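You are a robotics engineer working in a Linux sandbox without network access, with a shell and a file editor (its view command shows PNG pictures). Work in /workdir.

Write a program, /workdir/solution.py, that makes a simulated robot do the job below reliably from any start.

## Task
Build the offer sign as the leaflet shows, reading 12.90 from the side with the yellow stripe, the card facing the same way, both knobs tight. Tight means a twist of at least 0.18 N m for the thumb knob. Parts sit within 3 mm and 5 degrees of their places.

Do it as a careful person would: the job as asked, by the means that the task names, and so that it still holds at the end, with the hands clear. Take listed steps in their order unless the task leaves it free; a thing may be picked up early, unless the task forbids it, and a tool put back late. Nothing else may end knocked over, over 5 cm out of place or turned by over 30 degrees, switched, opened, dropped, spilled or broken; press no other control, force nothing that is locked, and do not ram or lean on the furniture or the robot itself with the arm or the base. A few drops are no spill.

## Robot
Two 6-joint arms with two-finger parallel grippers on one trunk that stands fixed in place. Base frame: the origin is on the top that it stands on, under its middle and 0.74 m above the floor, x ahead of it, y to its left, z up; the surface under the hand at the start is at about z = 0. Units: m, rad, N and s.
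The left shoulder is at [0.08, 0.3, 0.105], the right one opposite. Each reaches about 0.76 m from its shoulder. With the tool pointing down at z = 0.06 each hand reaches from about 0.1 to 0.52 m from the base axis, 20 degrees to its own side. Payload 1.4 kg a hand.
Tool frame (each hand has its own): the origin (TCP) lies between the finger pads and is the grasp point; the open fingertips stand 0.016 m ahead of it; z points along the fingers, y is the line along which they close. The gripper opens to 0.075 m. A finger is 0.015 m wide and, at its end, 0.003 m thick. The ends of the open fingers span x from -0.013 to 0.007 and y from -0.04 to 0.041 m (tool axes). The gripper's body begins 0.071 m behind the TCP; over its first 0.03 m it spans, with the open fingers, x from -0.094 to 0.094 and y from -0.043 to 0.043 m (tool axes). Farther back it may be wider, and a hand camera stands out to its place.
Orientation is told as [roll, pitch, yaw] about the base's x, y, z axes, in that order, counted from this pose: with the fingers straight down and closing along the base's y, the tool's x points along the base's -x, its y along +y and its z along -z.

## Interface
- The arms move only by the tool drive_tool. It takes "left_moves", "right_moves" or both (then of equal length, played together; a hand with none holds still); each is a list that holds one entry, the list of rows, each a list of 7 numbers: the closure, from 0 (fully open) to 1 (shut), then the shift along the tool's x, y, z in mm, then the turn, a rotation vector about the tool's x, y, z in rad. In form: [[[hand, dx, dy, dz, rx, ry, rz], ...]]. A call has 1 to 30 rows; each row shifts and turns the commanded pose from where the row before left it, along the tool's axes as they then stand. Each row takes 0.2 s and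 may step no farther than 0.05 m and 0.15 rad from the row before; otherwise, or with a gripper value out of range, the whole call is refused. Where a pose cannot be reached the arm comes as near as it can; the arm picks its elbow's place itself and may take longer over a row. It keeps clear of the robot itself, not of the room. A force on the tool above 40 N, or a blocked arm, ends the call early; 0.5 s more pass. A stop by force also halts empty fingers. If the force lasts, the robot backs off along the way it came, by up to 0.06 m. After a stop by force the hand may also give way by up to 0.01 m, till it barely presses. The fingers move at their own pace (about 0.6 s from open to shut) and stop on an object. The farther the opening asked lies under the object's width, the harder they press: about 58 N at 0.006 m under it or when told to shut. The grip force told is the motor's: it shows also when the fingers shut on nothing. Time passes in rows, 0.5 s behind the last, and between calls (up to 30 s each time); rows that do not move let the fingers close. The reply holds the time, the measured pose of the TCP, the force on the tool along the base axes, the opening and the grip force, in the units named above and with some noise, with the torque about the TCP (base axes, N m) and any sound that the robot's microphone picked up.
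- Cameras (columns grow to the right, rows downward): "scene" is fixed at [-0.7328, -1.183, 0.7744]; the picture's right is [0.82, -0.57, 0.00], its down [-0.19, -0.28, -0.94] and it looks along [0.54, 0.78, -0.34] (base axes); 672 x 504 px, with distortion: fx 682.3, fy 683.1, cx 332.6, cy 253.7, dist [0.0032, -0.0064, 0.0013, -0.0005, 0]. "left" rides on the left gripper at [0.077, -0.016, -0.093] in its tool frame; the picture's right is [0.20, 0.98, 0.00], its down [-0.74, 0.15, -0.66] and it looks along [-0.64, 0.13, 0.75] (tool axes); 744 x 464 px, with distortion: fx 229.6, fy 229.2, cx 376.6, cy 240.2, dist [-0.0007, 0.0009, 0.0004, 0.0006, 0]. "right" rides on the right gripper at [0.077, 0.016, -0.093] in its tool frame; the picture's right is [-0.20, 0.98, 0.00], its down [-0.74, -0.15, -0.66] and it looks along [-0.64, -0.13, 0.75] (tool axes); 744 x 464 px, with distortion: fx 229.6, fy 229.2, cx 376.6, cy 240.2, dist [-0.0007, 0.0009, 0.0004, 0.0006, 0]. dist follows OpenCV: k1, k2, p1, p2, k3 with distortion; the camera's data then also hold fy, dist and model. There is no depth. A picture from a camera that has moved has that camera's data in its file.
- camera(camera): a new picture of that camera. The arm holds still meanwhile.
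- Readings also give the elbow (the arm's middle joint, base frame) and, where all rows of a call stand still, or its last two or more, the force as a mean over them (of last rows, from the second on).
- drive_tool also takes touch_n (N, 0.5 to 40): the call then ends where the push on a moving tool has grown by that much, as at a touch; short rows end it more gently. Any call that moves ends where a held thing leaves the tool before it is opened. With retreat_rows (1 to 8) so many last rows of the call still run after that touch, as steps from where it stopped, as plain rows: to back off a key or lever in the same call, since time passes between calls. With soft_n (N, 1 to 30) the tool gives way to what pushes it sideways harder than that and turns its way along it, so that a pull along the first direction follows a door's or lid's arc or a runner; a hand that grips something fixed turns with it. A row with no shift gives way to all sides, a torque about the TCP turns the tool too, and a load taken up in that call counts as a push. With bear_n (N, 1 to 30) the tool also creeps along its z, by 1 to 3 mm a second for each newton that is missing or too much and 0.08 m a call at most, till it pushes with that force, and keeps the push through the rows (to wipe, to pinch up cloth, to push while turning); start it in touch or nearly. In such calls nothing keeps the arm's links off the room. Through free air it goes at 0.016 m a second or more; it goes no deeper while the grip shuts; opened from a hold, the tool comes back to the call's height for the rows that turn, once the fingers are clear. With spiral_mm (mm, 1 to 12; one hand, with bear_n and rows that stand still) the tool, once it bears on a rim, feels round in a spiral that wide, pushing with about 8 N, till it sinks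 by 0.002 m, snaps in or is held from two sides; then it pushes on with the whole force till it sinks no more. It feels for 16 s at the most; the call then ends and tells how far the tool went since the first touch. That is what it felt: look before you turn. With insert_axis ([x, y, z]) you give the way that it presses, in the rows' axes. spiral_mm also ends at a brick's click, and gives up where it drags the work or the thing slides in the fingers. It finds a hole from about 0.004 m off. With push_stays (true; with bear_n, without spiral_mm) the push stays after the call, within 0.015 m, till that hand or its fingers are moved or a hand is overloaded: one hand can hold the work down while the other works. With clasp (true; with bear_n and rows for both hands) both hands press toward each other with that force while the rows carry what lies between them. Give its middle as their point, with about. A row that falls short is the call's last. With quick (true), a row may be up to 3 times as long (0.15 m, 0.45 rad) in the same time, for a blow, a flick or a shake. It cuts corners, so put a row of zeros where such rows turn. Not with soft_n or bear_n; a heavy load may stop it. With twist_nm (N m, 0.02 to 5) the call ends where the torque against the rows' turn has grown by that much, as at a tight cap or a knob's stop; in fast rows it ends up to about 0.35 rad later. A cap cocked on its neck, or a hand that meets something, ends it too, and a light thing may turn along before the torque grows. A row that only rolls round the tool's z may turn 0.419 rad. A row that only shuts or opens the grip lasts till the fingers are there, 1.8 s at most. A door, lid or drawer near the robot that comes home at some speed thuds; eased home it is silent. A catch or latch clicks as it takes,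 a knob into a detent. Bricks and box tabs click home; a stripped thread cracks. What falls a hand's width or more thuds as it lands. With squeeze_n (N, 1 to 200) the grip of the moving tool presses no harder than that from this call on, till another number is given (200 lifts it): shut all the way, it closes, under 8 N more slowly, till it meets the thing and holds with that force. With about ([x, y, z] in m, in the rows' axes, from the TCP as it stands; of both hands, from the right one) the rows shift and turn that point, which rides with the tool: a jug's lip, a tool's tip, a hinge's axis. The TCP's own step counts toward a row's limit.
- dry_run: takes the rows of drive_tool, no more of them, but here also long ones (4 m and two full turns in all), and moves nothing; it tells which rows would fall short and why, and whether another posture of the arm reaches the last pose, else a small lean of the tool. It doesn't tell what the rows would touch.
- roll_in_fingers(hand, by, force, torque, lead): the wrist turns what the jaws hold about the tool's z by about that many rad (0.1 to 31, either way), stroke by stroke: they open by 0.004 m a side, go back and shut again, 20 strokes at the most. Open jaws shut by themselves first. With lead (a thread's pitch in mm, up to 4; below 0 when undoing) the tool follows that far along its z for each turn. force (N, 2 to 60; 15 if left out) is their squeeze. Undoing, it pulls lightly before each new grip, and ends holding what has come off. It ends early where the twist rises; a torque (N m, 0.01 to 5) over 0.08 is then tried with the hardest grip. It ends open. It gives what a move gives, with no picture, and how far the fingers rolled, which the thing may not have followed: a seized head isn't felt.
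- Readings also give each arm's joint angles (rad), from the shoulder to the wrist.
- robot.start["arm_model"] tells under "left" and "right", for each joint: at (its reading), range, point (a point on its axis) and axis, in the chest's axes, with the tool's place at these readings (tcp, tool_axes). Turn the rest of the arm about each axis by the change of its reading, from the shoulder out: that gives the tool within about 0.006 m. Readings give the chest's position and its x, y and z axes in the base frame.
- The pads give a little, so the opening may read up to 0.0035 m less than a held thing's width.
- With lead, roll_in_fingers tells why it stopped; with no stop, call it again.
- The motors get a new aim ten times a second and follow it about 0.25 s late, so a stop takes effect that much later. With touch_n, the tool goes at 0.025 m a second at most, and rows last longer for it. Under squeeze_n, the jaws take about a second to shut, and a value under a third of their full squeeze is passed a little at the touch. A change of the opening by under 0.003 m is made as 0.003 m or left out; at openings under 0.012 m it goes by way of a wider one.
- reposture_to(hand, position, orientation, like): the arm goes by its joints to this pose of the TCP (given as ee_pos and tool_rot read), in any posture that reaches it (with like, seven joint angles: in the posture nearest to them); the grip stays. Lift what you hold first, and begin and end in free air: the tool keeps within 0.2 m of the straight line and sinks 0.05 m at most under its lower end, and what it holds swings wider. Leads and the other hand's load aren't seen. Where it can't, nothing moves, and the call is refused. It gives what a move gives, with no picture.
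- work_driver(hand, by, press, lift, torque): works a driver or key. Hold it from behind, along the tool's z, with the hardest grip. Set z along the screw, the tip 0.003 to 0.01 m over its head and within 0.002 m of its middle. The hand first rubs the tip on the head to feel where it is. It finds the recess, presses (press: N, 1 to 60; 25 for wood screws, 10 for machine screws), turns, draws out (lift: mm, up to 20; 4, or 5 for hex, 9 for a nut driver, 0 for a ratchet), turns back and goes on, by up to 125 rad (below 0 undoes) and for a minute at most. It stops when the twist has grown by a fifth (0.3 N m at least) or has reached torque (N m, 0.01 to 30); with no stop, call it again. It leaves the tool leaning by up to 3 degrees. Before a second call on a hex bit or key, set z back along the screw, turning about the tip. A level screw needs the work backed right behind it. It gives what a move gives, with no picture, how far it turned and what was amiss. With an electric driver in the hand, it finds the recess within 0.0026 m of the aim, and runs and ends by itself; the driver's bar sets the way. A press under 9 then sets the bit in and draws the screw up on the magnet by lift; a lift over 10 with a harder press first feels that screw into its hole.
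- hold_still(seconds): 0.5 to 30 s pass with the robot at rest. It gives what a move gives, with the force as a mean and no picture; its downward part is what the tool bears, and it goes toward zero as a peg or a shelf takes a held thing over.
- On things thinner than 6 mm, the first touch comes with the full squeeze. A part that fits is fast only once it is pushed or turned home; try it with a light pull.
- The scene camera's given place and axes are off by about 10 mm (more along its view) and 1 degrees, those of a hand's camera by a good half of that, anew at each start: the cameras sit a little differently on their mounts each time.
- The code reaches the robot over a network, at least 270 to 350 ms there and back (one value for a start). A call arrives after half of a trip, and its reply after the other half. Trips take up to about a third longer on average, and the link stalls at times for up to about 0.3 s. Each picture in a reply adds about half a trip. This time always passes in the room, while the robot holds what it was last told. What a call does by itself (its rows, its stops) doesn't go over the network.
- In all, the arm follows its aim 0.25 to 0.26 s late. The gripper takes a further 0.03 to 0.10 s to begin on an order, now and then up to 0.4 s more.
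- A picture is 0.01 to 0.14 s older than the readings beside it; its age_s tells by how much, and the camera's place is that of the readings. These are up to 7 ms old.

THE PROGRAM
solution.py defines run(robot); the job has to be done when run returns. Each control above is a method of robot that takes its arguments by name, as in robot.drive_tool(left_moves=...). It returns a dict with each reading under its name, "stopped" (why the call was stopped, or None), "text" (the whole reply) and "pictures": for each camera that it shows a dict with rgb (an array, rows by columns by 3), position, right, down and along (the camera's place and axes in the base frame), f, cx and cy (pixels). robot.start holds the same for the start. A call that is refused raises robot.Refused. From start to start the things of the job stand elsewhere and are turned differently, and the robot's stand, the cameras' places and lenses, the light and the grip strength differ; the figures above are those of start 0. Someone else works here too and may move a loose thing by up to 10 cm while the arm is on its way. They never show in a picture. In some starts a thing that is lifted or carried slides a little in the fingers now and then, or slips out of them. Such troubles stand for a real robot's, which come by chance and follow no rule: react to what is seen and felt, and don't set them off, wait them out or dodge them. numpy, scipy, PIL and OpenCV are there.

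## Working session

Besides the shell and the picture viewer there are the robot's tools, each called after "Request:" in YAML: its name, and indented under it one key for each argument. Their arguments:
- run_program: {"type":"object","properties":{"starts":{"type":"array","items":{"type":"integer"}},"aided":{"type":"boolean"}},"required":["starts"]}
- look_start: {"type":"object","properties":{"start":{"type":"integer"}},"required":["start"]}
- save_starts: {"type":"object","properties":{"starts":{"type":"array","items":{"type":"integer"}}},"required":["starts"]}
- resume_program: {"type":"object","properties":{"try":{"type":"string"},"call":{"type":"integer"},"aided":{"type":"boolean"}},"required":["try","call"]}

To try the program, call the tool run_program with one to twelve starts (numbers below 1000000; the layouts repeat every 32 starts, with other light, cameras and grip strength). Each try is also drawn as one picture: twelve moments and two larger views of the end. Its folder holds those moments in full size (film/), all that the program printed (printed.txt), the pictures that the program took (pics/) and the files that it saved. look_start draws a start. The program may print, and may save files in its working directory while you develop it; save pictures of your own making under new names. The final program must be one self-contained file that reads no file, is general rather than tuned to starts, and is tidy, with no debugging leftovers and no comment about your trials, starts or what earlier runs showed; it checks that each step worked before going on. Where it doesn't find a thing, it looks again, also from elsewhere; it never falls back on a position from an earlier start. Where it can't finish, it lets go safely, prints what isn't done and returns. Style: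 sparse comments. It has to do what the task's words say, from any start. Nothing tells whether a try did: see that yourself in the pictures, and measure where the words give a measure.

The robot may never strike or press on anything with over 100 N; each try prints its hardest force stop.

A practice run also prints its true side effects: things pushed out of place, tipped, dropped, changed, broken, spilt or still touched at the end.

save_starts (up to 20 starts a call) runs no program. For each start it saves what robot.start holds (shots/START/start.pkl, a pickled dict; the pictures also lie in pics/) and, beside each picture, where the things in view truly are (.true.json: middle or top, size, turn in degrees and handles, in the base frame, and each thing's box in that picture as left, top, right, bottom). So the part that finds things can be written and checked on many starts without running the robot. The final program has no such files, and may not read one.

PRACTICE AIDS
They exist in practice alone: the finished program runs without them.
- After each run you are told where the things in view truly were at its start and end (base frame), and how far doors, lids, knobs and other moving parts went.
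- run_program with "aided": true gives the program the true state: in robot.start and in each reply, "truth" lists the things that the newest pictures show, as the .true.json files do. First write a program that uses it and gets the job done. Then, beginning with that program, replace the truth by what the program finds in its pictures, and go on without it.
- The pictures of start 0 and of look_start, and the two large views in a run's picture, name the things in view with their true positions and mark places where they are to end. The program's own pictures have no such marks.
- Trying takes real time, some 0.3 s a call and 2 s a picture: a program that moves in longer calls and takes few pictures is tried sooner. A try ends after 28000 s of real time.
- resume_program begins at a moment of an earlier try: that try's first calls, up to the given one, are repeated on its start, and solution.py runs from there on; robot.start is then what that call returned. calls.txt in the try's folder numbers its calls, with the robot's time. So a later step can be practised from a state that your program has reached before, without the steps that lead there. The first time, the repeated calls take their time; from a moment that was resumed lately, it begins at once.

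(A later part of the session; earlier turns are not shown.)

```bash
cd /workdir && cat src/d_* src/e_* src/f_*
```

```text
# ---------------------------------------------------------------- pictures

class Picture:
    """One picture of a hand's camera, with the arm's state when it was taken."""

    def __init__(self, arm, arms, shot):
        self.arm, self.q, self.way, self.gap = arm, arm.q.copy(), arm.way.copy(), arm.gap
        self.rgb = np.asarray(shot["rgb"])
        self.focal = np.array([shot["f"], shot.get("fy", shot["f"])])
        self.centre = np.array([shot["cx"], shot["cy"]])
        self.dist = shot.get("dist", [0] * 5)
        balls = [np.column_stack(other.balls(other.q, other.gap)) for other in arms]
        self.balls = np.vstack([b[-LIMB_BALLS:] if other is arm else b for b, other in zip(balls, arms)])
        self.last = np.array(self.rgb.shape[1::-1]) - 1

    def tool(self):
        return self.arm.tool(self.q, self.way)

    def pose(self):
        return self.tool() @ self.arm.lens()

    def pixels(self, seen):
        """Where points, given in the camera's axes, show; those behind it fall far outside."""
        ahead = np.maximum(seen[..., 2], 1e-3)
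        x, y = np.clip(seen[..., 0] / ahead, -4, 4), np.clip(seen[..., 1] / ahead, -4, 4)
        k1, k2, p1, p2 = self.dist[:4]
        r2 = np.minimum(x * x + y * y, 5)
        swell = 1 + k1 * r2 + k2 * r2 * r2
        u = x * swell + 2 * p1 * x * y + p2 * (r2 + 2 * x * x)
        v = y * swell + 2 * p2 * x * y + p1 * (r2 + 2 * y * y)
        return np.stack([np.where(seen[..., 2] > 0.01, u, 9), v], -1) * self.focal + self.centre

    def lookup(self, image, u):
        whole = np.clip(u + 0.5, 0, self.last).astype(int)
        return image[whole[..., 1], whole[..., 0]]

    def sample(self, u):
        return cv2.remap(self.rgb.astype(np.float32), u.astype(np.float32), None, cv2.INTER_LINEAR)

    def free_of_hand(self, gap):
        """1 where the camera sees past its own hand, 0 there and along the picture's border."""
        free = np.zeros(self.rgb.shape[:2], np.uint8)
        free[3:-3, 3:-3] = 1
        levels = [0.016, -0.012, -0.042, -0.053, -0.072]
        pieces = [[(x, k * (gap / 2 + t), z) for z in pair for x in (finger_back(z), 0.007)
                   for t in (0, finger_thickness(z) + 0.001)]
                  for pair in zip(levels, levels[1:]) for k in (-1, 1)]
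        pieces.append(grid([-0.07, 0.008], [-0.046, 0.046], [-0.069, -0.125]))
        pieces.append(grid([-0.03, 0.008], self.arm.side * (gap / 2 + np.array([-0.036, 0.026])), [-0.0625, -0.072]))
        for piece in pieces:
            outline = self.pixels(apply(inv(self.arm.lens()), piece))
            cv2.fillConvexPoly(free, cv2.convexHull(np.round(outline).astype(np.int32)), 0)
        return cv2.erode(free, np.ones((7, 7), np.uint8))

    @cached_property
    def free(self):
        return self.free_of_hand(self.gap)

    def on_plane(self, u, height):
        """Where the rays through pixels meet a level plane; NaN where they run upward."""
        camera = self.pose()
        rays = np.c_[(u - self.centre) / self.focal, np.ones(len(u))] @ axes(camera).T
        return pos(camera) + rays * (height - camera[2, 3]) / np.where(rays[:, 2:] < -0.02, rays[:, 2:], np.nan)

    def balanced(self):
        """The picture in multiples of the table's colour."""
        u = grid(range(8, self.last[0], 12), range(8, self.last[1], 12))
        free = self.lookup(self.free, u) > 0
        near = free & (norm(self.on_plane(u, 0)[:, :2] - [0.2, self.pose()[1, 3]]) < 0.4)
        samples = self.lookup(self.rgb, u[near if near.sum() > 60 else free]).astype(float)
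        grey = samples.std(1) < 0.2 * samples.mean(1)
        table = np.median(samples[grey] if grey.sum() > 20 else samples, 0)
        return ((self.rgb + 3.0) / (table + 3)).astype(np.float32)

    @cached_property
    def colours(self):
        """How much each pixel is of each colour, in 40ths. Dark and white only count against their surroundings."""
        r, g, b = cv2.split(cv2.GaussianBlur(self.balanced(), (0, 0), 0.6))
        light, rich = np.log((r + g + b) / 3), 1 - b / np.maximum(r, g)
        hue = (g - b) / np.maximum(r - b, 0.02)
        vivid = ramp(rich, 0.22, 0.36)
        yellow = vivid * ramp(hue, 0.6, 0.7) * ramp(hue, 1.4, 1.1)
        red = vivid * ramp(hue, 0.33, 0.22)
        printed = vivid * cv2.morphologyEx(yellow, cv2.MORPH_CLOSE, np.ones((11, 11), np.uint8))
        maps = {DARK: (1 - vivid) * np.clip(-light / 0.35, -1.5, 2.5) - vivid,
                WHITE: (1 - vivid) * np.clip(light / 0.3 + np.minimum(rich, 0.15) / 0.12, -1.5, 3) - vivid,
                RED: red * (1 - printed),
                YELLOW: printed,
                GREEN: vivid * ramp(hue, 1.4, 2),
                WOOD: vivid * ramp(hue, 0.22, 0.33) * ramp(hue, 0.7, 0.6),
                METAL: (1 - vivid) * np.minimum(abs(light - cv2.blur(light, (41, 41))) / 0.15, 2)}
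        return np.stack([np.round(40 * maps[colour]).astype(np.int8) for colour in sorted(maps)])

    def tint(self, colour, u):
        return self.lookup(self.colours[colour], u) * np.float32(1 / 40)

    @cached_property
    def window(self):
        """The part of the picture to aim things at."""
        return cv2.erode(self.free_of_hand(FULL_GAP), np.ones((25, 25), np.uint8))
# ---------------------------------------------------------------- what is where

ON_TABLE = np.array([6, 6, 0.2, 2, 2, 80]) * 1e-3
FOUND = np.array([2, 2, 0.2, 2, 2, 50]) * 1e-3
SNUG = np.diag([0.3, 0.3, 0.3, 3, 3, 3]) ** 2 * 1e-6
STANDING = np.array([1.5, 1.5, 0.3, 10, 10, 20]) * 1e-3


class Thing:
    """A part with its pose: in the tool's frame while an arm holds it, else in the room's."""

    def __init__(self, name, shape, slots):
        self.name, self.shape, self.slots = name, shape, slots
        self.T, self.arm = None, None

    def pose(self):
        return self.arm.tool() @ self.T if self.arm else self.T

    def scatter(self, spread, pivot=None):
        """The covariance of a shift, and of a turn about pivot, by so much."""
        moves = twists(np.eye(3), np.zeros(3) if pivot is None else pivot - pos(self.T)) * spread
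        return moves @ moves.T

    def boxes(self, T=None):
        T = self.pose() if T is None else T
        return [(T @ frame(box[:3]), box[3:]) for box in self.shape.boxes]


class Belief:
    """One Kalman filter over both arms' calibration and the poses of all things."""

    def __init__(self):
        self.arms = [Arm("left", 0), Arm("right", CAL_MEAN.size)]
        self.things = []
        self.cov = np.diag(np.tile(CAL_SPREAD.ravel(), 2) ** 2)

    def known(self):
        return [thing for thing in self.things if thing.T is not None]

    def add(self, name, shape):
        thing = Thing(name, shape, len(self.cov) + np.arange(6))
        self.things.append(thing)
        self.cov = np.pad(self.cov, (0, 6))
        return thing

    def snapshot(self):
        return self.cov.copy(), [arm.cal.copy() for arm in self.arms], [thing.T for thing in self.things]

    def restore(self, snapshot):
        self.cov, cals, poses = copy.deepcopy(snapshot)
        for arm, cal in zip(self.arms, cals):
            arm.cal = cal
        for thing, T in zip(self.things, poses):
            thing.T = T

    def put(self, thing, T, spread=ON_TABLE, arm=None, pivot=None):
        thing.T, thing.arm = T, arm
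        self.cov[thing.slots] = self.cov[:, thing.slots] = 0
        self.loosen(thing, thing.scatter(spread, pivot))

    def loosen(self, thing, cov):
        self.cov[np.ix_(thing.slots, thing.slots)] += cov

    def pin(self, thing):
        """Take a thing's pose as exact, so that all else is counted from it."""
        self.correct(np.eye(len(self.cov))[thing.slots], 1e10 * np.eye(6), np.zeros(6))

    def wander(self, arm, q):
        """What the calibration does not explain fades as the arm moves on."""
        keep = 0.97 * np.exp(-abs(q - arm.seen_at).sum() / 0.6)
        slots = arm.slots[DRIFT]
        arm.cal[DRIFT] *= keep
        self.cov[slots] *= keep
        self.cov[:, slots] *= keep
        self.cov[slots, slots] += (1 - keep ** 2) * CAL_SPREAD[DRIFT] ** 2
        arm.seen_at = q.copy()

    def tool_twists(self, arm, q, way):
        J = np.zeros((6, len(self.cov)))
        J[:, arm.slots[:MOUNT]] = arm.jacobian(q, way)[:, None] * arm.terms(q, way)
        J[:, arm.slots[MOUNT]] = twists(np.eye(3), pos(arm.mount()))
        return J

    def seen_from(self, picture, thing):
        """How the filter's state moves a thing against a picture's camera."""
        J = -self.tool_twists(picture.arm, picture.q, picture.way)
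        J[:, picture.arm.slots[LENS]] = -twists(axes(picture.tool()), pos(picture.pose()))
        place = pos(thing.pose())
        if thing.arm:
            J += self.tool_twists(thing.arm, thing.arm.q, thing.arm.way)
        J[:, thing.slots] = twists(axes(thing.arm.tool()) if thing.arm else np.eye(3), place)
        return twists(np.eye(3), -place) @ J

    def shift(self, change):
        for arm in self.arms:
            arm.cal += change[arm.slots]
        for thing in self.known():
            thing.T = nudged(thing.T, change[thing.slots])

    def correct(self, J, information, pull):
        """Take in a measurement of J @ state, given as information and information @ value."""
        cross = self.cov @ J.T
        gain = cross @ np.linalg.inv(np.eye(6) + information @ J @ cross)
        self.cov -= gain @ information @ cross.T
        self.cov = (self.cov + self.cov.T) / 2
        self.shift(gain @ pull)
# ---------------------------------------------------------------- matching shapes to pictures

def block(x, y, z):
    low, high = np.array([x, y, z], float).T
    return frame((low + high) / 2), (high - low) / 2


FIXTURES = [block((-0.052, 0.052), (-0.052, 0.052), (0, 0.1)), block((-0.25, 0.03), (-0.03, 0.03), (0.1, 0.8))]
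for y in (0.3, -0.3):
    FIXTURES += [block((0.02, 0.1), (y - 0.04, y + 0.04), (0, 0.15)),
                 block((0.02, 0.097), (y - 0.102, y + 0.102), (0, 0.002))]


def behind(eye, points, boxes, pad):
    """Which points are hidden from the eye by boxes."""
    if not boxes:
        return np.zeros(len(points), bool)
    back, half = inv(np.array([T for T, _ in boxes])), np.array([h for _, h in boxes])[:, None] + pad
    start = apply(back, eye)[:, None]
    rays = apply(back, points) - start + 1e-12
    cuts = np.sort([(half - start) / rays, (-half - start) / rays], 0)
    return (np.maximum(cuts[0].max(-1), 0) < np.minimum(cuts[1].min(-1), 1)).any(0)


def behind_balls(eye, points, balls):
    rays = points - eye
    along = np.clip((balls[:, :3] - eye) @ rays.T / norm(rays) ** 2, 0, 1)
    return (norm(along[..., None] * rays - (balls[:, None, :3] - eye)) < balls[:, 3:] + 0.003).any(0)


def in_sight(picture, points, boxes):
    camera = picture.pose()
    shown = picture.lookup(picture.free, picture.pixels(apply(inv(camera), points))) > 0
    shown[shown] = ~(behind(pos(camera), points[shown], boxes, 0.001)
                     | behind_balls(pos(camera), points[shown], picture.balls))
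    return shown


def colour_match(picture, shape, poses, open_view):
    """For each pose: how well the shape's colour fills its outline and ends there, and how much of it shows."""
    M = inv(picture.pose()) @ poses
    eye = pos(inv(M))

    def facing(spots, first):
        return eye @ spots[:, first:first + 3].T - (spots[:, :3] * spots[:, first:first + 3]).sum(1)

    def sample(spots, weights, colour):
        u = picture.pixels(apply(M, spots[:, :3]))
        shown = weights * picture.lookup(open_view, u)
        share = shown.sum(1) / (weights.sum(1) + 1e-9)
        return picture.tint(colour, u), shown / (shown.sum(1, keepdims=True) + 1e-9), share

    skin, halo = shape.skin, shape.halo
    inner, inner_weights, shown = sample(skin, np.maximum(facing(skin, 3), 0) * skin[:, 6], shape.colour)
    outer, outer_weights, around = sample(halo, (facing(halo, 3) * facing(halo, 6) < 0) * halo[:, 9], shape.colour)
    high, low = (inner * inner_weights).sum(1, keepdims=True), (outer * outer_weights).sum(1, keepdims=True)
    level, step = (high + low) / 2, np.maximum(high - low, 0.1) / 3
    fits = ((ramp(inner, level - step, level + step) * inner_weights).sum(1)
            - (ramp(outer, level - step, level + step) * outer_weights).sum(1)) * ramp(high - low, 0, 0.7)[:, 0]
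    if shape.badge:
        colour, spots = shape.badge
        values, weights, share = sample(spots, np.ones_like(facing(spots, 3)), colour)
        share *= ramp(facing(spots, 3)[:, 0] / norm(eye), 0.1, 0.3) / 2
        fits += share * ((np.clip(values, 0, 1) * weights).sum(1) - fits)
    return fits, np.minimum(shown, 1.5 * around)


def climb(score, poses, step, rounds=(1, 0.6, 0.35, 0.2), keep=10):
    """Random search: the best poses are scattered again and again, by less each time."""
    for shrink in rounds:
        best = poses[np.argsort(-score(poses))[:keep]]
        noise = shrink * RNG.normal(size=(24, len(best), 6)) @ step.T
        poses = np.concatenate([best, nudged(best, noise).reshape(-1, 4, 4)])
    scores = score(poses)
    return poses[scores.argmax()], scores.max()


def root(cov):
    values, vectors = np.linalg.eigh(cov)
    return vectors * np.sqrt(np.maximum(values, 1e-14))


Fit = namedtuple("Fit", "T information pull support")


class Outline:
    """Points along those edges of a shape that a picture should show."""

    def __init__(self, picture, shape, T, boxes):
        self.picture, self.camera = picture, picture.pose()
        edges, eye = shape.edges, apply(inv(T), pos(self.camera))
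        a, b = edges[:, :3], edges[:, 3:6]
        view = unit(eye - (a + b) / 2)
        facing = np.array([(view * edges[:, 6:9]).sum(1), (view * edges[:, 9:12]).sum(1)])
        visible = np.where(edges[:, 12] > 0, facing.prod(0) < 0, facing.max(0) > 0.12)
        if shape.colour == DARK:
            visible &= np.maximum(apply(T, a)[:, 2], apply(T, b)[:, 2]) > 0.002
        span = norm(np.cross(view, b - a)) / norm(eye - (a + b) / 2) * picture.focal[0]
        counts = visible * np.clip(np.round(span / 4 + 0.2), 0, 30).astype(int)
        self.edge = np.repeat(np.arange(len(edges)), counts)
        t = (np.arange(counts.sum()) - np.repeat(counts.cumsum() - counts, counts) + 0.5) / counts[self.edge]
        self.points, self.along = a[self.edge] + t[:, None] * (b - a)[self.edge], unit(b - a)[self.edge]
        total = len(t)
        own = [(T @ frame(box[:3]), box[3:]) for box in shape.boxes]
        places = apply(T, self.points)
        kept = in_sight(picture, places, boxes) & ~behind(pos(self.camera), places, own, -0.0004)
        self.points, self.along, self.edge = self.points[kept], self.along[kept], self.edge[kept]
        self.shown = kept.sum() / max(total, 1)

    def project(self, T):
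        """Pixels, steps across the edges there, and by how many steps a nudge of T moves them."""
        M = inv(self.camera) @ T
        seen = apply(M, self.points)
        u = self.picture.pixels(seen)
        normals = unit(self.picture.pixels(seen + 1e-4 * self.along @ axes(M).T) - u) @ [[0, 1], [-1, 0]]
        scaled = normals * self.picture.focal / seen[:, 2:]
        pull = np.c_[scaled, -(scaled * seen[:, :2]).sum(1) / seen[:, 2]] @ axes(self.camera).T
        stride = np.maximum(0.0006 * self.picture.focal[0] / seen[:, 2:], 1)
        return u, normals * stride, np.c_[pull, np.cross(self.points @ axes(T).T, pull)] / stride

    def contrast(self, u, normals, reach):
        """The strength of edges across each point, at offsets of half a step."""
        offsets = np.arange(-2 * reach - 2, 2 * reach + 3) / 2
        beside = np.vstack([u + side * normals @ [[0, -1], [1, 0]] for side in (-1, 0, 1)])
        where = beside[:, None] + offsets[:, None] * np.tile(normals, (3, 1))[:, None]
        lines = self.picture.sample(where).reshape(3, len(u), -1, 3).mean(0)
        return offsets[2:-2], norm(lines[:, 4:] - lines[:, :-4]) / np.sqrt(lines[:, 2:-2].mean(2) + 15)

    def nearest_edges(self, u, normals, reach):
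        offsets, strength = self.contrast(u, normals, reach)
        left, middle, right = strength[:, :-2], strength[:, 1:-1], strength[:, 2:]
        merit = ((middle >= left) & (middle > right) & (middle > 0.9)) * np.minimum(middle, 5)
        rows, k = np.arange(len(u)), (merit * np.exp(-(offsets[1:-1] / reach) ** 2)).argmax(1)
        a, b, c = left[rows, k], middle[rows, k], right[rows, k]
        shift = np.clip(0.25 * (a - c) / np.minimum(a - 2 * b + c, -1e-6), -0.25, 0.25)
        return offsets[k + 1] + shift, np.minimum(merit[rows, k] / 3, 1)

    def refine(self, T, prior, cov):
        """Fit the edges from T on. Gives the pose, what the edges tell about prior, and their support."""
        crowd = np.bincount(self.edge)[self.edge]
        precision = np.linalg.inv(cov + 1e-12 * np.eye(6))
        for reach in (3, 2, 2):
            u, normals, J = self.project(T)
            offsets, strength = self.nearest_edges(u, normals, reach)
            start, step = between(prior, T), np.zeros(6)
            for _ in range(4):
                misses = offsets - J @ step
                weights = strength / (1 + (misses / (0.3 * reach)) ** 2) ** 2 / (0.3 ** 2 + crowd * 0.15 ** 2)
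                information, pull = J.T * weights @ J, J.T @ (weights * (offsets + J @ start))
                step = np.linalg.solve(information + precision, pull) - start
            T = nudged(T, step)
        ray = pos(T) - pos(self.camera)
        floor = block_diag(0.00012 ** 2 * np.eye(3) + 0.003 ** 2 * np.outer(ray, ray),
                           0.004 ** 2 * np.eye(3) - 0.0037 ** 2 * np.outer(unit(ray), unit(ray)))
        blur = np.linalg.inv(np.eye(6) + information @ floor)
        return Fit(T, blur @ information, blur @ pull, ((strength > 0) & (abs(misses) < 0.8)).mean())


def edge_search(outlines, T, cov):
    """The pose within cov whose edges lie best on those of the outlines' pictures."""
    views = [outline.project(T) for outline in outlines]
    moves = np.vstack([J for _, _, J in views]) @ root(cov)
    spread = norm(moves).max()
    if spread < 0.8:
        return T
    reach = int(min(3 * spread + 2, 24))
    strength = np.vstack([outline.contrast(u, normals, reach)[1] for outline, (u, normals, _) in zip(outlines, views)])
    strength = np.minimum(strength / 4, 1) ** 0.7
    best, rows = np.zeros((1, 6)), np.arange(len(moves))
    for shrink in (1, 0.5, 0.25, 0.12):
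        table = cv2.GaussianBlur(strength, (0, 0), 1 + 0.5 * spread * shrink, sigmaY=0.01)
        trials = best[RNG.integers(len(best), size=700)] + shrink * RNG.normal(size=(700, 6))
        trials[:len(best)] = best
        columns = np.clip(2 * (trials @ moves.T + reach) + 0.5, 0, 4 * reach).astype(int)
        best = trials[np.argsort(0.002 * norm(trials) ** 2 - table[rows, columns].mean(1))[:12]]
    return nudged(T, root(cov) @ best[0])
```

```bash
cd /workdir && cat src/g_* src/j1_*
```

```text
# ---------------------------------------------------------------- finding things

def agreement(shares):
    """How well a picture bears out what is believed; 1 where it shows too little to tell."""
    shares = [share for share in shares.values() if share is not None]
    return np.mean(shares) if len(shares) > 2 else 1


class Sight(Belief):
    """Finds things in pictures and feeds what it measures to the filter."""

    def boxes(self, skip=()):
        return FIXTURES + [box for thing in self.known() if thing not in skip for box in thing.boxes()]

    def open_view(self, picture, skip=()):
        """1 where neither the robot nor a known thing is in the picture."""
        view, back = picture.free.copy(), inv(picture.pose())
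        for T, half in self.boxes(skip):
            corners = apply(back @ T, grid([-1, 1], [-1, 1], [-1, 1]) * (half + 0.001))
            if corners[:, 2].min() > 0.02:
                cv2.fillConvexPoly(view, cv2.convexHull(picture.pixels(corners).round().astype(np.int32)), 0)
        for centre, radius in zip(apply(back, picture.balls[:, :3]), picture.balls[:, 3]):
            if centre[2] > 0.06:
                size = radius * picture.focal[0] * norm(centre) / centre[2] ** 2
                cv2.circle(view, picture.pixels(centre).round().astype(int).tolist(), int(size) + 1, 0, -1)
        return view

    def fit(self, picture, thing, cov, tries=2):
        """The best fit of a thing within cov of where it is expected; None if it is hidden."""
        prior, boxes = thing.pose(), self.boxes([thing])
        outline = Outline(picture, thing.shape, prior, boxes)
        if len(outline.points) < 10 or outline.shown < 0.2:
            return None
        fits, moves = [outline.refine(edge_search([outline], prior, cov), prior, cov)], outline.project(prior)[2]
        if norm(moves @ root(cov)).max() < 5 or thing.shape.colour == METAL:
            return fits[0]
        view, precision = self.open_view(picture, [thing]), np.linalg.inv(cov + 1e-12 * np.eye(6))
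        near = np.linalg.inv(precision + moves.T @ moves / len(moves) / 2.5 ** 2)

        def score(poses):
            match, shown = colour_match(picture, thing.shape, poses, view)
            steps = between(prior, poses)
            return match * ramp(shown, 0, 0.4) - 0.004 * (steps @ precision * steps).sum(1)

        for _ in range(tries):
            scatter = RNG.normal(size=(600, 6)) * RNG.uniform(0, 1.3, (600, 1)) @ root(cov).T
            T = climb(score, nudged(prior, scatter), root(cov), (0.4, 0.25, 0.15, 0.1, 0.06))[0]
            outline = Outline(picture, thing.shape, T, boxes)
            if len(outline.points) >= 10 and outline.shown >= 0.2:
                fits.append(outline.refine(edge_search([outline], T, near), prior, cov))
        return max(fits, key=lambda fit: fit.support)

    def track(self, picture, thing, need=0.55):
        """Measure a thing where it is expected. Gives the share of its edges found, None if it is hidden."""
        J = self.seen_from(picture, thing)
        cov = J @ self.cov @ J.T
        fit = self.fit(picture, thing, cov)
        if fit is None:
            return None
        surprise = fit.pull @ np.linalg.pinv(fit.information + fit.information @ cov @ fit.information, 1e-9) @ fit.pull
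        support = fit.support * (surprise < 40)
        if support >= need:
            self.correct(J, fit.information, fit.pull)
        return support

    def take_in(self, picture, things=None, skip=()):
        """Measure things where they are expected; if few show there, allow that the arm has given way more than usual."""
        self.wander(picture.arm, picture.q)
        things, drift = [thing for thing in things or self.known() if thing not in skip], picture.arm.slots[DRIFT]
        before = self.snapshot()
        shares = {thing: self.track(picture, thing) for thing in things}
        if agreement(shares) < 0.62:
            first = self.snapshot()
            self.restore(before)
            self.cov[drift, drift] += (5 * CAL_SPREAD[DRIFT]) ** 2
            again = {thing: self.track(picture, thing, need=0.65) for thing in things}
            if agreement(again) > agreement(shares) + 0.1:
                return again
            self.restore(first)
        return shares

    def locate(self, thing, pictures, slack):
        """Measure a thing that may have jumped within slack. Gives the shares of the pictures that show it.

        A jump counts only if it explains all pictures together clearly better.
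        """
        def score(shares):
            return np.mean([0.5 if share is None else share for share in shares])

        before = self.snapshot()
        shares = [self.track(picture, thing) for picture in pictures]
        best = score(shares) + 0.15, shares, self.snapshot()
        for order in itertools.permutations(pictures) if min(score([share]) for share in shares) < 0.7 else ():
            self.restore(before)
            self.loosen(thing, slack)
            for picture in order:
                self.track(picture, thing, need=0.62)
            shares = [fit and fit.support for fit in (self.fit(picture, thing, SNUG) for picture in pictures)]
            if score(shares) > max(best[0], 0.58):
                best = score(shares), shares, self.snapshot()
        self.restore(best[2])
        return [share for share in best[1] if share is not None]

    def learn_lens(self, picture):
        """Find where the camera sits from a picture of the open fingers against a blurred room."""
        arm, fingers = picture.arm, self.add("fingers", open_fingers(picture.arm.side))
        self.put(fingers, np.eye(4), np.zeros(6), arm)
        picture.free = np.ones_like(picture.free)
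        guesses = np.outer(np.arange(-0.036, 0.05, 0.005), np.r_[arm.lens()[:3, 2], 0, 0, 0])

        def support(guess, need=np.inf):
            arm.cal[LENS] = guess
            return self.track(picture, fingers, need=need) or 0

        shares = np.convolve([support(guess) for guess in guesses], [0.5, 1, 0.5], "same")
        tries = itertools.product((0.85, 0.75, 0.65), range(4), guesses[np.argsort(-shares)[:3]])
        found = any(support(guess, need) >= need for need, _, guess in tries)
        self.things.remove(fingers)
        if not found:
            raise Failure(f"the {arm.name} camera does not show its fingers")

    def from_above(self, shape, pictures, views, height, centre, radius, cell):
        """The shape's colour on a level plane, as all pictures show it together."""
        steps = np.arange(-radius, radius, cell)
        points = np.stack(np.broadcast_arrays(centre[0] + steps[:, None], centre[1] + steps, height), -1)
        total, weights = np.zeros((2, len(steps), len(steps)), np.float32)
        for picture, view in zip(pictures, views):
            seen = apply(inv(picture.pose()), points)
            u = picture.pixels(seen)
            weight = picture.lookup(view, u) / norm(seen) ** 3
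            total += weight * picture.tint(shape.colour, u)
            weights += weight
        return points, total / (weights + 0.5), (weights > 0).astype(np.float32)

    def polish(self, shape, poses, pictures, views):
        """The pose near the given ones that the pictures' colours bear out best, and its score."""
        merit = [colour_match(picture, shape, poses, view)[1].mean()
                 / norm(pos(picture.pose()) - pos(poses).mean(0)) for picture, view in zip(pictures, views)]
        chosen = np.argsort(merit)[::-1][:5]

        def score(poses):
            fits, shown = np.moveaxis([colour_match(pictures[k], shape, poses, views[k]) for k in chosen], 1, 0)
            return (fits * shown).sum(0) / (shown.sum(0) + 0.15)

        step = np.diag([0.005, 0.005, 0, 0, 0, min(0.008 / shape.size.max(), 0.2)])
        return climb(score, poses, step, (1.5, 1, 0.5, 0.3), keep=6)

    def hunt(self, shape, pictures, allowed, centre, radius, turns=UPRIGHT, tries=6):
        """Poses on the table at which the pictures show a shape, with their scores."""
        views, cell, seeds = [self.open_view(picture) for picture in pictures], 0.004, []
        for rest in shape.resting(turns):
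            size = abs(axes(rest)) @ shape.size
            points, plan, covered = self.from_above(shape, pictures, views, 0.7 * size[2], centre, radius, cell)
            yaws = np.arange(0, np.pi, 0.09 if size.max() > 0.1 else 0.4)
            responses = np.array([footprint_response(plan, covered, size, yaw, cell) for yaw in yaws])
            best = responses.max(0) * allowed(points)
            peaks = np.argwhere((best > 0.1) & (best == cv2.dilate(best, np.ones((9, 9), np.uint8))))
            seeds += [(best[i, j], frame(points[i, j] * [1, 1, 0], rot(2, yaws[responses[:, i, j].argmax()])) @ rest)
                      for i, j in peaks]
        spins = rot(2, np.arange(0, 2 * np.pi, np.pi if shape.size.max() > 0.1 else np.pi / 8))
        return [self.polish(shape, frame(pos(seed), spins @ axes(seed)), pictures, views)
                for _, seed in sorted(seeds, key=lambda seed: -seed[0])[:tries]]

    def nearest_views(self, T, pictures, count):
        """The pictures that show a place from nearest."""
        def merit(picture):
            return in_sight(picture, apply(T, 0.01 * np.eye(3)), FIXTURES).mean() / norm(pos(picture.pose()) - pos(T))
        return sorted(pictures, key=merit, reverse=True)[:count]

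    def sharpen(self, shape, T, pictures):
        """The pose on the table near T at which the edges fit several pictures at once."""
        for spread in (0.007, 0.0025):
            outlines = [Outline(picture, shape, T, self.boxes()) for picture in self.nearest_views(T, pictures, 6)]
            outlines = [outline for outline in outlines if len(outline.points) >= 10]
            if outlines:
                T = edge_search(outlines, T, np.diag([spread, spread, 0, 0, 0, min(spread / shape.size.max(), 0.1)]) ** 2)
        return T

    def support(self, thing, T, pictures, spread=FOUND):
        """The share of a thing's edges that the pictures would show if it stood at T."""
        self.put(thing, T, spread)
        shares = [self.track(picture, thing, need=np.inf) for picture in self.nearest_views(T, pictures, 4)]
        thing.T = None
        return np.mean([share for share in shares if share is not None] or 0)

    def settle_on(self, thing, T, pictures, spread=FOUND):
        self.put(thing, T, spread)
        for picture in self.nearest_views(T, pictures, 6):
            self.take_in(picture, [thing])

    def find_base(self, picture):
        """The base by its yellow stripe, in one picture of a camera whose place is only roughly known."""
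        count, labels = cv2.connectedComponents(((picture.colours[YELLOW] > 20) * picture.free).astype(np.uint8))
        best = None, 0
        for label in range(1, count):
            spots = picture.on_plane(np.argwhere(labels == label)[:, ::-1], 0.015)[:, :2]
            if len(spots) < 80 or not np.isfinite(spots).all() or spots[:, 0].mean() > 0.47:
                continue
            middle = spots.mean(0)
            spread, directions = np.linalg.eigh(np.cov(spots.T))
            width, length = np.sqrt(12 * spread)
            if 0.09 < length < 0.15 and 0.01 < width < 0.026:
                yaws = np.arctan2(*directions[::-1, 1]) + np.array([0, np.pi])
                poses = frame(np.r_[middle, 0], rot(2, yaws)) @ frame((0, 0.035, 0.018))
                hit = climb(lambda T: np.prod(colour_match(picture, BASE, T, picture.free), 0), poses,
                            np.diag([0.005, 0.005, 0.008, 0.03, 0.03, 0.04]), (1, 1, 0.6, 0.35, 0.2))
                if hit[1] > best[1] and abs(wrap(yaw_of(hit[0]) + QUARTER)) < 1.4:
                    best = hit
        return best


def footprint_response(plan, covered, size, yaw, cell):
    """How much a rectangle at each place of a plan stands out from the strip around it."""
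    half = int(norm(size[:2]) / 2 / cell) + 5
    steps = np.arange(-half, half + 1) * cell
    local = abs(np.stack(np.broadcast_arrays(steps[:, None], steps), -1) @ rot(2, yaw)[:2, :2])
    outside = (local - size[:2] / 2).max(-1)
    means = []
    for region in (outside < 0, (outside > 0.004) & (outside < 0.014)):
        kernel = (region / region.sum()).astype(np.float32)
        share = cv2.filter2D(covered, -1, kernel)
        means.append(cv2.filter2D(plan, -1, kernel) / np.maximum(share, 0.05))
    return (means[0] - means[1]) * ramp(share, 0.2, 0.6)


class Calibration:
    """Sightings of the base, each fitted by itself, from which both arms are worked out at once."""

    def __init__(self, sight, base):
        self.sight, self.base, self.sightings = sight, base, []
        self.prior, self.moved = sight.cov.copy(), np.zeros(len(sight.cov))

    def add(self, picture):
        J = self.sight.seen_from(picture, self.base)
        fits = [self.sight.fit(picture, self.base, J @ cov @ J.T, 3) for cov in (self.prior, self.sight.cov)]
        fit = max(filter(None, fits), key=lambda fit: fit.support, default=None)
        if fit is None or fit.support < 0.5:
            return False
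        camera = twists(axes(picture.pose()), np.zeros(3))
        noise = np.linalg.inv(camera.T @ fit.information @ camera + 10 * np.eye(6))
        self.sightings.append((picture, inv(picture.pose()) @ fit.T, noise))
        return picture in self.solve()

    def solve(self):
        """Least squares, leaving out sightings that the others contradict. Gives the pictures kept."""
        kept, rounds = list(self.sightings), 0
        drift = np.concatenate([arm.slots[DRIFT] for arm in self.sight.arms])
        while rounds < 3:
            H = np.array([self.sight.seen_from(picture, self.base) for picture, _, _ in kept])
            cameras = [twists(axes(picture.pose()), np.zeros(3)) for picture, _, _ in kept]
            noises = [camera @ noise @ camera.T + J * self.prior[drift, drift] @ J.T
                      for camera, (_, _, noise), J in zip(cameras, kept, H[..., drift])]
            H[..., drift] = 0
            H = np.vstack(H)
            misses = np.concatenate([between(self.base.T, picture.pose() @ T) for picture, T, _ in kept])
            precision = np.linalg.inv(H @ self.prior @ H.T + block_diag(*noises))
            pulls = precision @ (misses + H @ self.moved)
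            self.sight.shift(self.prior @ H.T @ pulls - self.moved)
            self.moved, rounds = self.prior @ H.T @ pulls, rounds + 1
            oddness = [pulls[k] @ np.linalg.solve(precision[np.ix_(k, k)], pulls[k])
                       for k in np.arange(len(H)).reshape(-1, 6)]
            if rounds > 1 and max(oddness) > 35 and len(kept) > 1:
                del kept[np.argmax(oddness)]
                rounds = 1
        self.sight.cov = self.prior - self.prior @ H.T @ precision @ H @ self.prior
        return [picture for picture, _, _ in kept]
# ---------------------------------------------------------------- looking the table over

# Postures of the left arm, high and close to its shoulder, for use before anything is known.
FIRST_LOOKS = np.array([[0.35, -0.55, 1.5, 1.43, 0.2, -1.8], [-0.1, -0.5, 1.5, 1.43, 0.5, -1.85],
                        [-0.6, -0.3, 1.25, 1.44, -0.12, 1.6], [0, -0.4, 1.45, 1.43, -0.5, 1.6],
                        [0.45, -0.55, 1.5, 1.43, -0.5, 1.6], [1.2, -0.5, 1.63, 1.3, -0.59, 1.58]])
BENCH = block((-0.62, 0.53), (-0.27, 0.47), (-1, 1))
IN_HOLDER = {CARD: [(0, 0.024, 0.031)], POST: [(-0.03, -0.02, 0.079), (0.03, -0.02, 0.079)]}


class Surveyor(Planner):
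    """Moves the cameras about to find the parts and to calibrate the arms on them."""

    def __init__(self, robot):
        super().__init__()
        self.drive, self.pictures = Driver(robot, self.arms), []
        self.holder, self.leaflet = self.add("holder", HOLDER), self.add("leaflet", LEAFLET)
        self.card, self.posts = self.add("card", CARD), [self.add("post", POST) for _ in range(2)]
        self.rails = [self.add("tile rail", TILE_RAIL), self.add("card rail", CARD_RAIL), self.add("top rail", TOP_RAIL)]
        self.tiles = [self.add("tile", TILES["2"]) for _ in TILES]
        self.knobs = [self.add("knob", KNOB) for _ in range(2)]
        self.stowed, self.tumbled = [*self.posts, self.card], set()

    def go(self, arm, q):
        self.drive.travel(arm, self.route(arm, q))

    def visit(self, arm, q):
        """Go to a viewpoint; one that can't be got to is not offered again."""
        try:
            self.go(arm, q)
        except Astray:
            raise
        except Trouble:
            self.pools[arm] = self.pools[arm][norm(self.pools[arm] - q) > 0.4]
            return False
        return True

    def park(self, arm):
        if abs(arm.q - mirrored(arm, PARK)).max() > 0.06:
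            self.go(arm, mirrored(arm, PARK))
        if arm.closure and not arm.held:
            self.drive.grip(arm, FULL_GAP)

    def snap(self, arm):
        self.pictures = self.pictures[-35:] + [self.drive.picture(arm)]
        return self.pictures[-1]

    def look(self, arm, things=None):
        return self.take_in(self.snap(arm), things)

    def on_bench(self, points):
        T, half = BENCH
        return (abs(apply(inv(self.base.T @ T), points.reshape(-1, 3))) < half).all(1).reshape(points.shape[:-1])

    def vacant(self, points):
        return self.on_bench(points) & (gaps_to_boxes(points, 0, self.boxes()) > 0.004)

    def first_looks(self):
        for arm in self.arms:
            self.drive.rise(arm)
            self.park(arm)
        for arm in self.arms:
            for q in mirrored(arm, FIRST_LOOKS):
                self.go(arm, q)
                self.snap(arm)
            blurred = copy.copy(self.pictures[-1])
            blurred.rgb = np.median([picture.rgb for picture in self.pictures[-len(FIRST_LOOKS):]], 0)
            self.learn_lens(blurred)
            self.windows[arm] = self.pictures[-1]
            self.park(arm)

    def place_base(self):
        T, score, picture = max(((*self.find_base(picture), picture) for picture in self.pictures),
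                                key=lambda hit: hit[1])
        if score < 0.55:
            raise Trouble("the base is not to be seen")
        self.put(self.base, frame(pos(T) * [1, 1, 0] + 0.018 * EZ, rot(2, yaw_of(T))), [0.03, 0.03, 0, 0, 0, 0.1])
        calibration = Calibration(self, self.base)
        for each in sorted(self.pictures, key=lambda each: each is not picture):
            calibration.add(each)
        return calibration

    def calibrate(self, arm, calibration):
        """Look at the base from several sides."""
        points = apply(self.base.T, grid([-0.13, -0.06, 0, 0.06, 0.13], [-0.048, 0.048], [0]))
        used, found = [], 0

        def merit(shown, rays, q):
            middle = rays.mean(1)
            fresh = np.prod([ramp(norm(q - other), 0.3, 1.8) for other in used], 0)
            return shown.mean(1) ** 2 * ramp(norm(middle), 0.8, 0.25) * ramp(unit(middle)[:, 2], 0.2, 0.6) * fresh

        while found < 3 and len(used) < 6:
            used.append(self.viewpoint(arm, points, merit, [self.base])[0])
            found += self.visit(arm, used[-1]) and calibration.add(self.snap(arm))
        self.park(arm)

    def cover(self, centre, radius, times, use):
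        """Take and use pictures till every spot of the bench within radius has shown well, so many times."""
        steps = np.arange(-radius, radius, min(radius / 4, 0.055))
        points = np.c_[centre[:2] + grid(steps, steps), np.full(len(steps) ** 2, 0.015)]
        points = points[self.vacant(points) & (norm(points[:, :2] - centre[:2]) < radius)
                        & (np.minimum(*(norm(points - arm.home) for arm in self.arms)) < 0.8)]

        def quality(shown, rays):
            return shown * ramp(norm(rays), 0.7, 0.35) * ramp(unit(rays)[..., 2], 0.25, 0.55)

        def covered(picture):
            return quality(in_sight(picture, points, self.boxes()), pos(picture.pose()) - points)

        def merit(shown, rays, q):
            fresh = np.prod([ramp(norm(q - old.q), 0.1, 0.8) for old in self.pictures if old.arm is arm], 0)
            return 3 * fresh * np.clip(wanted, 0, quality(shown, rays)).mean(1)

        wanted = np.full(len(points), times) - sum(map(covered, self.pictures))
        for arm in sorted(self.arms, key=lambda arm: norm(arm.home - centre)):
            for _ in range(9):
                q, worth = self.viewpoint(arm, points, merit)
                if worth < 0.1:
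                    break
                if self.visit(arm, q):
                    use(self.snap(arm))
                    wanted = wanted - covered(self.pictures[-1])
            self.park(arm)

    def assign(self, things, shapes, pictures, centre, radius, turns=UPRIGHT, least=0.38):
        """Give the things that are not placed yet the best of the hits for these shapes."""
        missing, hits = [thing for thing in things if thing.T is None], []

        def fits_in(shape, T):
            return self.vacant(apply(T, grid(np.linspace(-0.4, 0.4, 9), [0], [0]) * shape.size)).all()

        for shape in shapes if missing else ():
            missing[0].shape = shape
            for T, score in self.hunt(shape, pictures, self.vacant, centre, radius, turns, len(missing) + 5):
                if score > 0.4 and fits_in(shape, T):
                    T = self.sharpen(shape, T, pictures)
                    hits.append((score * self.support(missing[0], T, pictures) * (0.95 + 0.05 * T[2, 2]), T, shape))
        for score, T, shape in sorted(hits, key=lambda hit: -hit[0]):
            if score > least and missing and fits_in(shape, T):
                note("hit %s %s" % (things[0].name, np.round(pos(T), 3)), score, None)
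                missing[0].shape = shape
                self.settle_on(missing.pop(0), T, pictures)

    def best_hit(self, thing, groups, pictures):
        """The score and pose of the best match among groups of rough poses."""
        views, hits = [self.open_view(picture) for picture in pictures], []
        for poses in groups:
            T, score = self.polish(thing.shape, poses, pictures, views)
            T = self.sharpen(thing.shape, T, pictures)
            hits.append((score * self.support(thing, T, pictures), T, poses))
        note(thing.name, [hit[0] for hit in hits], None)
        return max(hits, key=lambda hit: hit[0])

    def place_leaflet(self, pictures):
        spots = grid(np.arange(-0.3, 0.5, 0.025), np.arange(0.2, 0.42, 0.025), [-0.018])
        poses = self.base.T @ frame(spots) @ LEAFLET.resting(LEAFLET_LEAN)
        score, T, _ = self.best_hit(self.leaflet, np.array_split(poses, 6), pictures)
        if score > 0.15:
            self.settle_on(self.leaflet, T, pictures, [0.004, 0.004, 0.002, 0.005, 0.005, 0.02])

    def green_seen(self, T, pictures):
        """How much of the green picture on its front a card at T shows."""
        spots, total = apply(T, CARD.badge[1][:, :3]) - 0.001 * T[:3, 1], 0
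        for picture in pictures:
            camera = picture.pose()
            facing = ramp(unit(pos(camera) - pos(T)) @ -T[:3, 1], 0.1, 0.4)
            green = picture.tint(GREEN, picture.pixels(apply(inv(camera), spots)))
            total += facing * (in_sight(picture, spots, self.boxes([self.card])) * (green - 0.2)).mean()
        return total

    def fill_holder(self, pictures):
        """Place what still stands in the holder; the card tells which way round that is."""
        turns = frame(R=rot(2, np.array([0, np.pi])))
        groups = [way @ frame(IN_HOLDER[CARD][0]) @ turns for way in self.holder.T @ turns]
        poses = self.best_hit(self.card, groups, pictures)[2]
        self.holder.T = poses[0] @ inv(frame(IN_HOLDER[CARD][0]))
        note("green", [self.green_seen(T, pictures) for T in poses], None)
        self.settle_on(self.card, max(poses, key=lambda T: self.green_seen(T, pictures)), pictures, STANDING)
        for post, place in zip(self.posts, IN_HOLDER[POST]):
            if post in self.stowed:
                self.settle_on(post, self.holder.T @ frame(place), pictures, STANDING)

    def find_all(self, pictures):
        centre = pos(self.base.T @ BENCH[0])
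        if self.leaflet.T is None:
            self.place_leaflet(pictures)
        self.assign([self.holder], [HOLDER], pictures, centre, 0.65)
        if self.holder.T is not None and self.card.T is None:
            self.fill_holder(pictures)
        for rail in self.rails:
            self.assign([rail], [rail.shape], pictures, centre, 0.65)
        self.assign(self.tiles, [TILES[mark] for mark in ".19"], pictures, centre, 0.65)
        self.assign(self.knobs, [KNOB], pictures, centre, 0.65)

    def survey(self):
        self.first_looks()
        calibration = self.place_base()
        self.pictures = []
        for arm in self.arms:
            self.calibrate(arm, calibration)
        self.cover(pos(self.base.T @ BENCH[0]), 0.7, 3, calibration.add)
        self.pin(self.base)
        self.find_all(self.pictures)
        for times in (4, 6):
            if len(self.known()) < len(self.things):
                self.cover(pos(self.base.T @ BENCH[0]), 0.7, times, self.take_in)
                self.find_all(self.pictures)
        self.unseen = UNSEEN[1:] if self.leaflet.T is None else []

    def turn_over(self, thing):
        """Give a thing that has tumbled the half turn that shows most of its edges."""
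        def evidence(T):
            self.put(thing, T, FOUND)
            total = 0
            for picture in self.nearest_views(T, self.pictures, 4):
                count = len(Outline(picture, thing.shape, T, self.boxes([thing])).points)
                total += count * ((self.track(picture, thing, need=np.inf) or 0.45) - 0.45 + 0.02 * T[2, 2])
            return total

        self.settle_on(thing, max(thing.T @ frame(R=HALF_TURNS), key=evidence), self.pictures)

    def find_again(self, things, guesses=()):
        """Look for things that are no longer where they were: at the poses guessed for the first, nearby, everywhere."""
        first, centre = things[0], pos(things[0].pose())
        stowed = self.stowed if first is self.holder else []
        for arm in sorted(self.arms, key=lambda arm: norm(pos(arm.tool()) - centre), reverse=True):
            self.park(arm)
        for thing in [*things, *stowed]:
            thing.T = None
        heights = [0.05] + [pos(T)[2] + first.shape.size[2] / 2 for T in guesses] + [0.165] * len(stowed)
        self.unseen = self.unseen + [(inv(self.base.T) @ frame(centre * [1, 1, 0]), np.r_[0.2, 0.2, max(heights) - 0.01])]
        self.pictures = []
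        try:
            for radius, times, least in ((0.17, 2.5, 0.52), (0.17, 5, 0.38), (0.35, 3, 0.38), (0.8, 3, 0.38)):
                self.cover(centre, radius, times, self.take_in)
                share, T = max(((self.support(first, T, self.pictures, STANDING), T) for T in guesses if first.T is None),
                               key=lambda hit: hit[0], default=(0, None))
                note("guess", share, None)
                for thing in things[int(share > 0.7):]:
                    turns = np.array([R for R in rests_of(thing.shape) if R[2, 2] > -0.5 or thing in self.tumbled])
                    self.assign([thing], [thing.shape], self.pictures, centre, radius, turns, least)
                if first.T is None and share > 0.55:
                    self.settle_on(first, T, self.pictures, STANDING)
                if all(thing.T is not None for thing in things):
                    break
            if stowed and first.T is not None:
                self.fill_holder(self.pictures)
        finally:
            self.unseen.pop()
```

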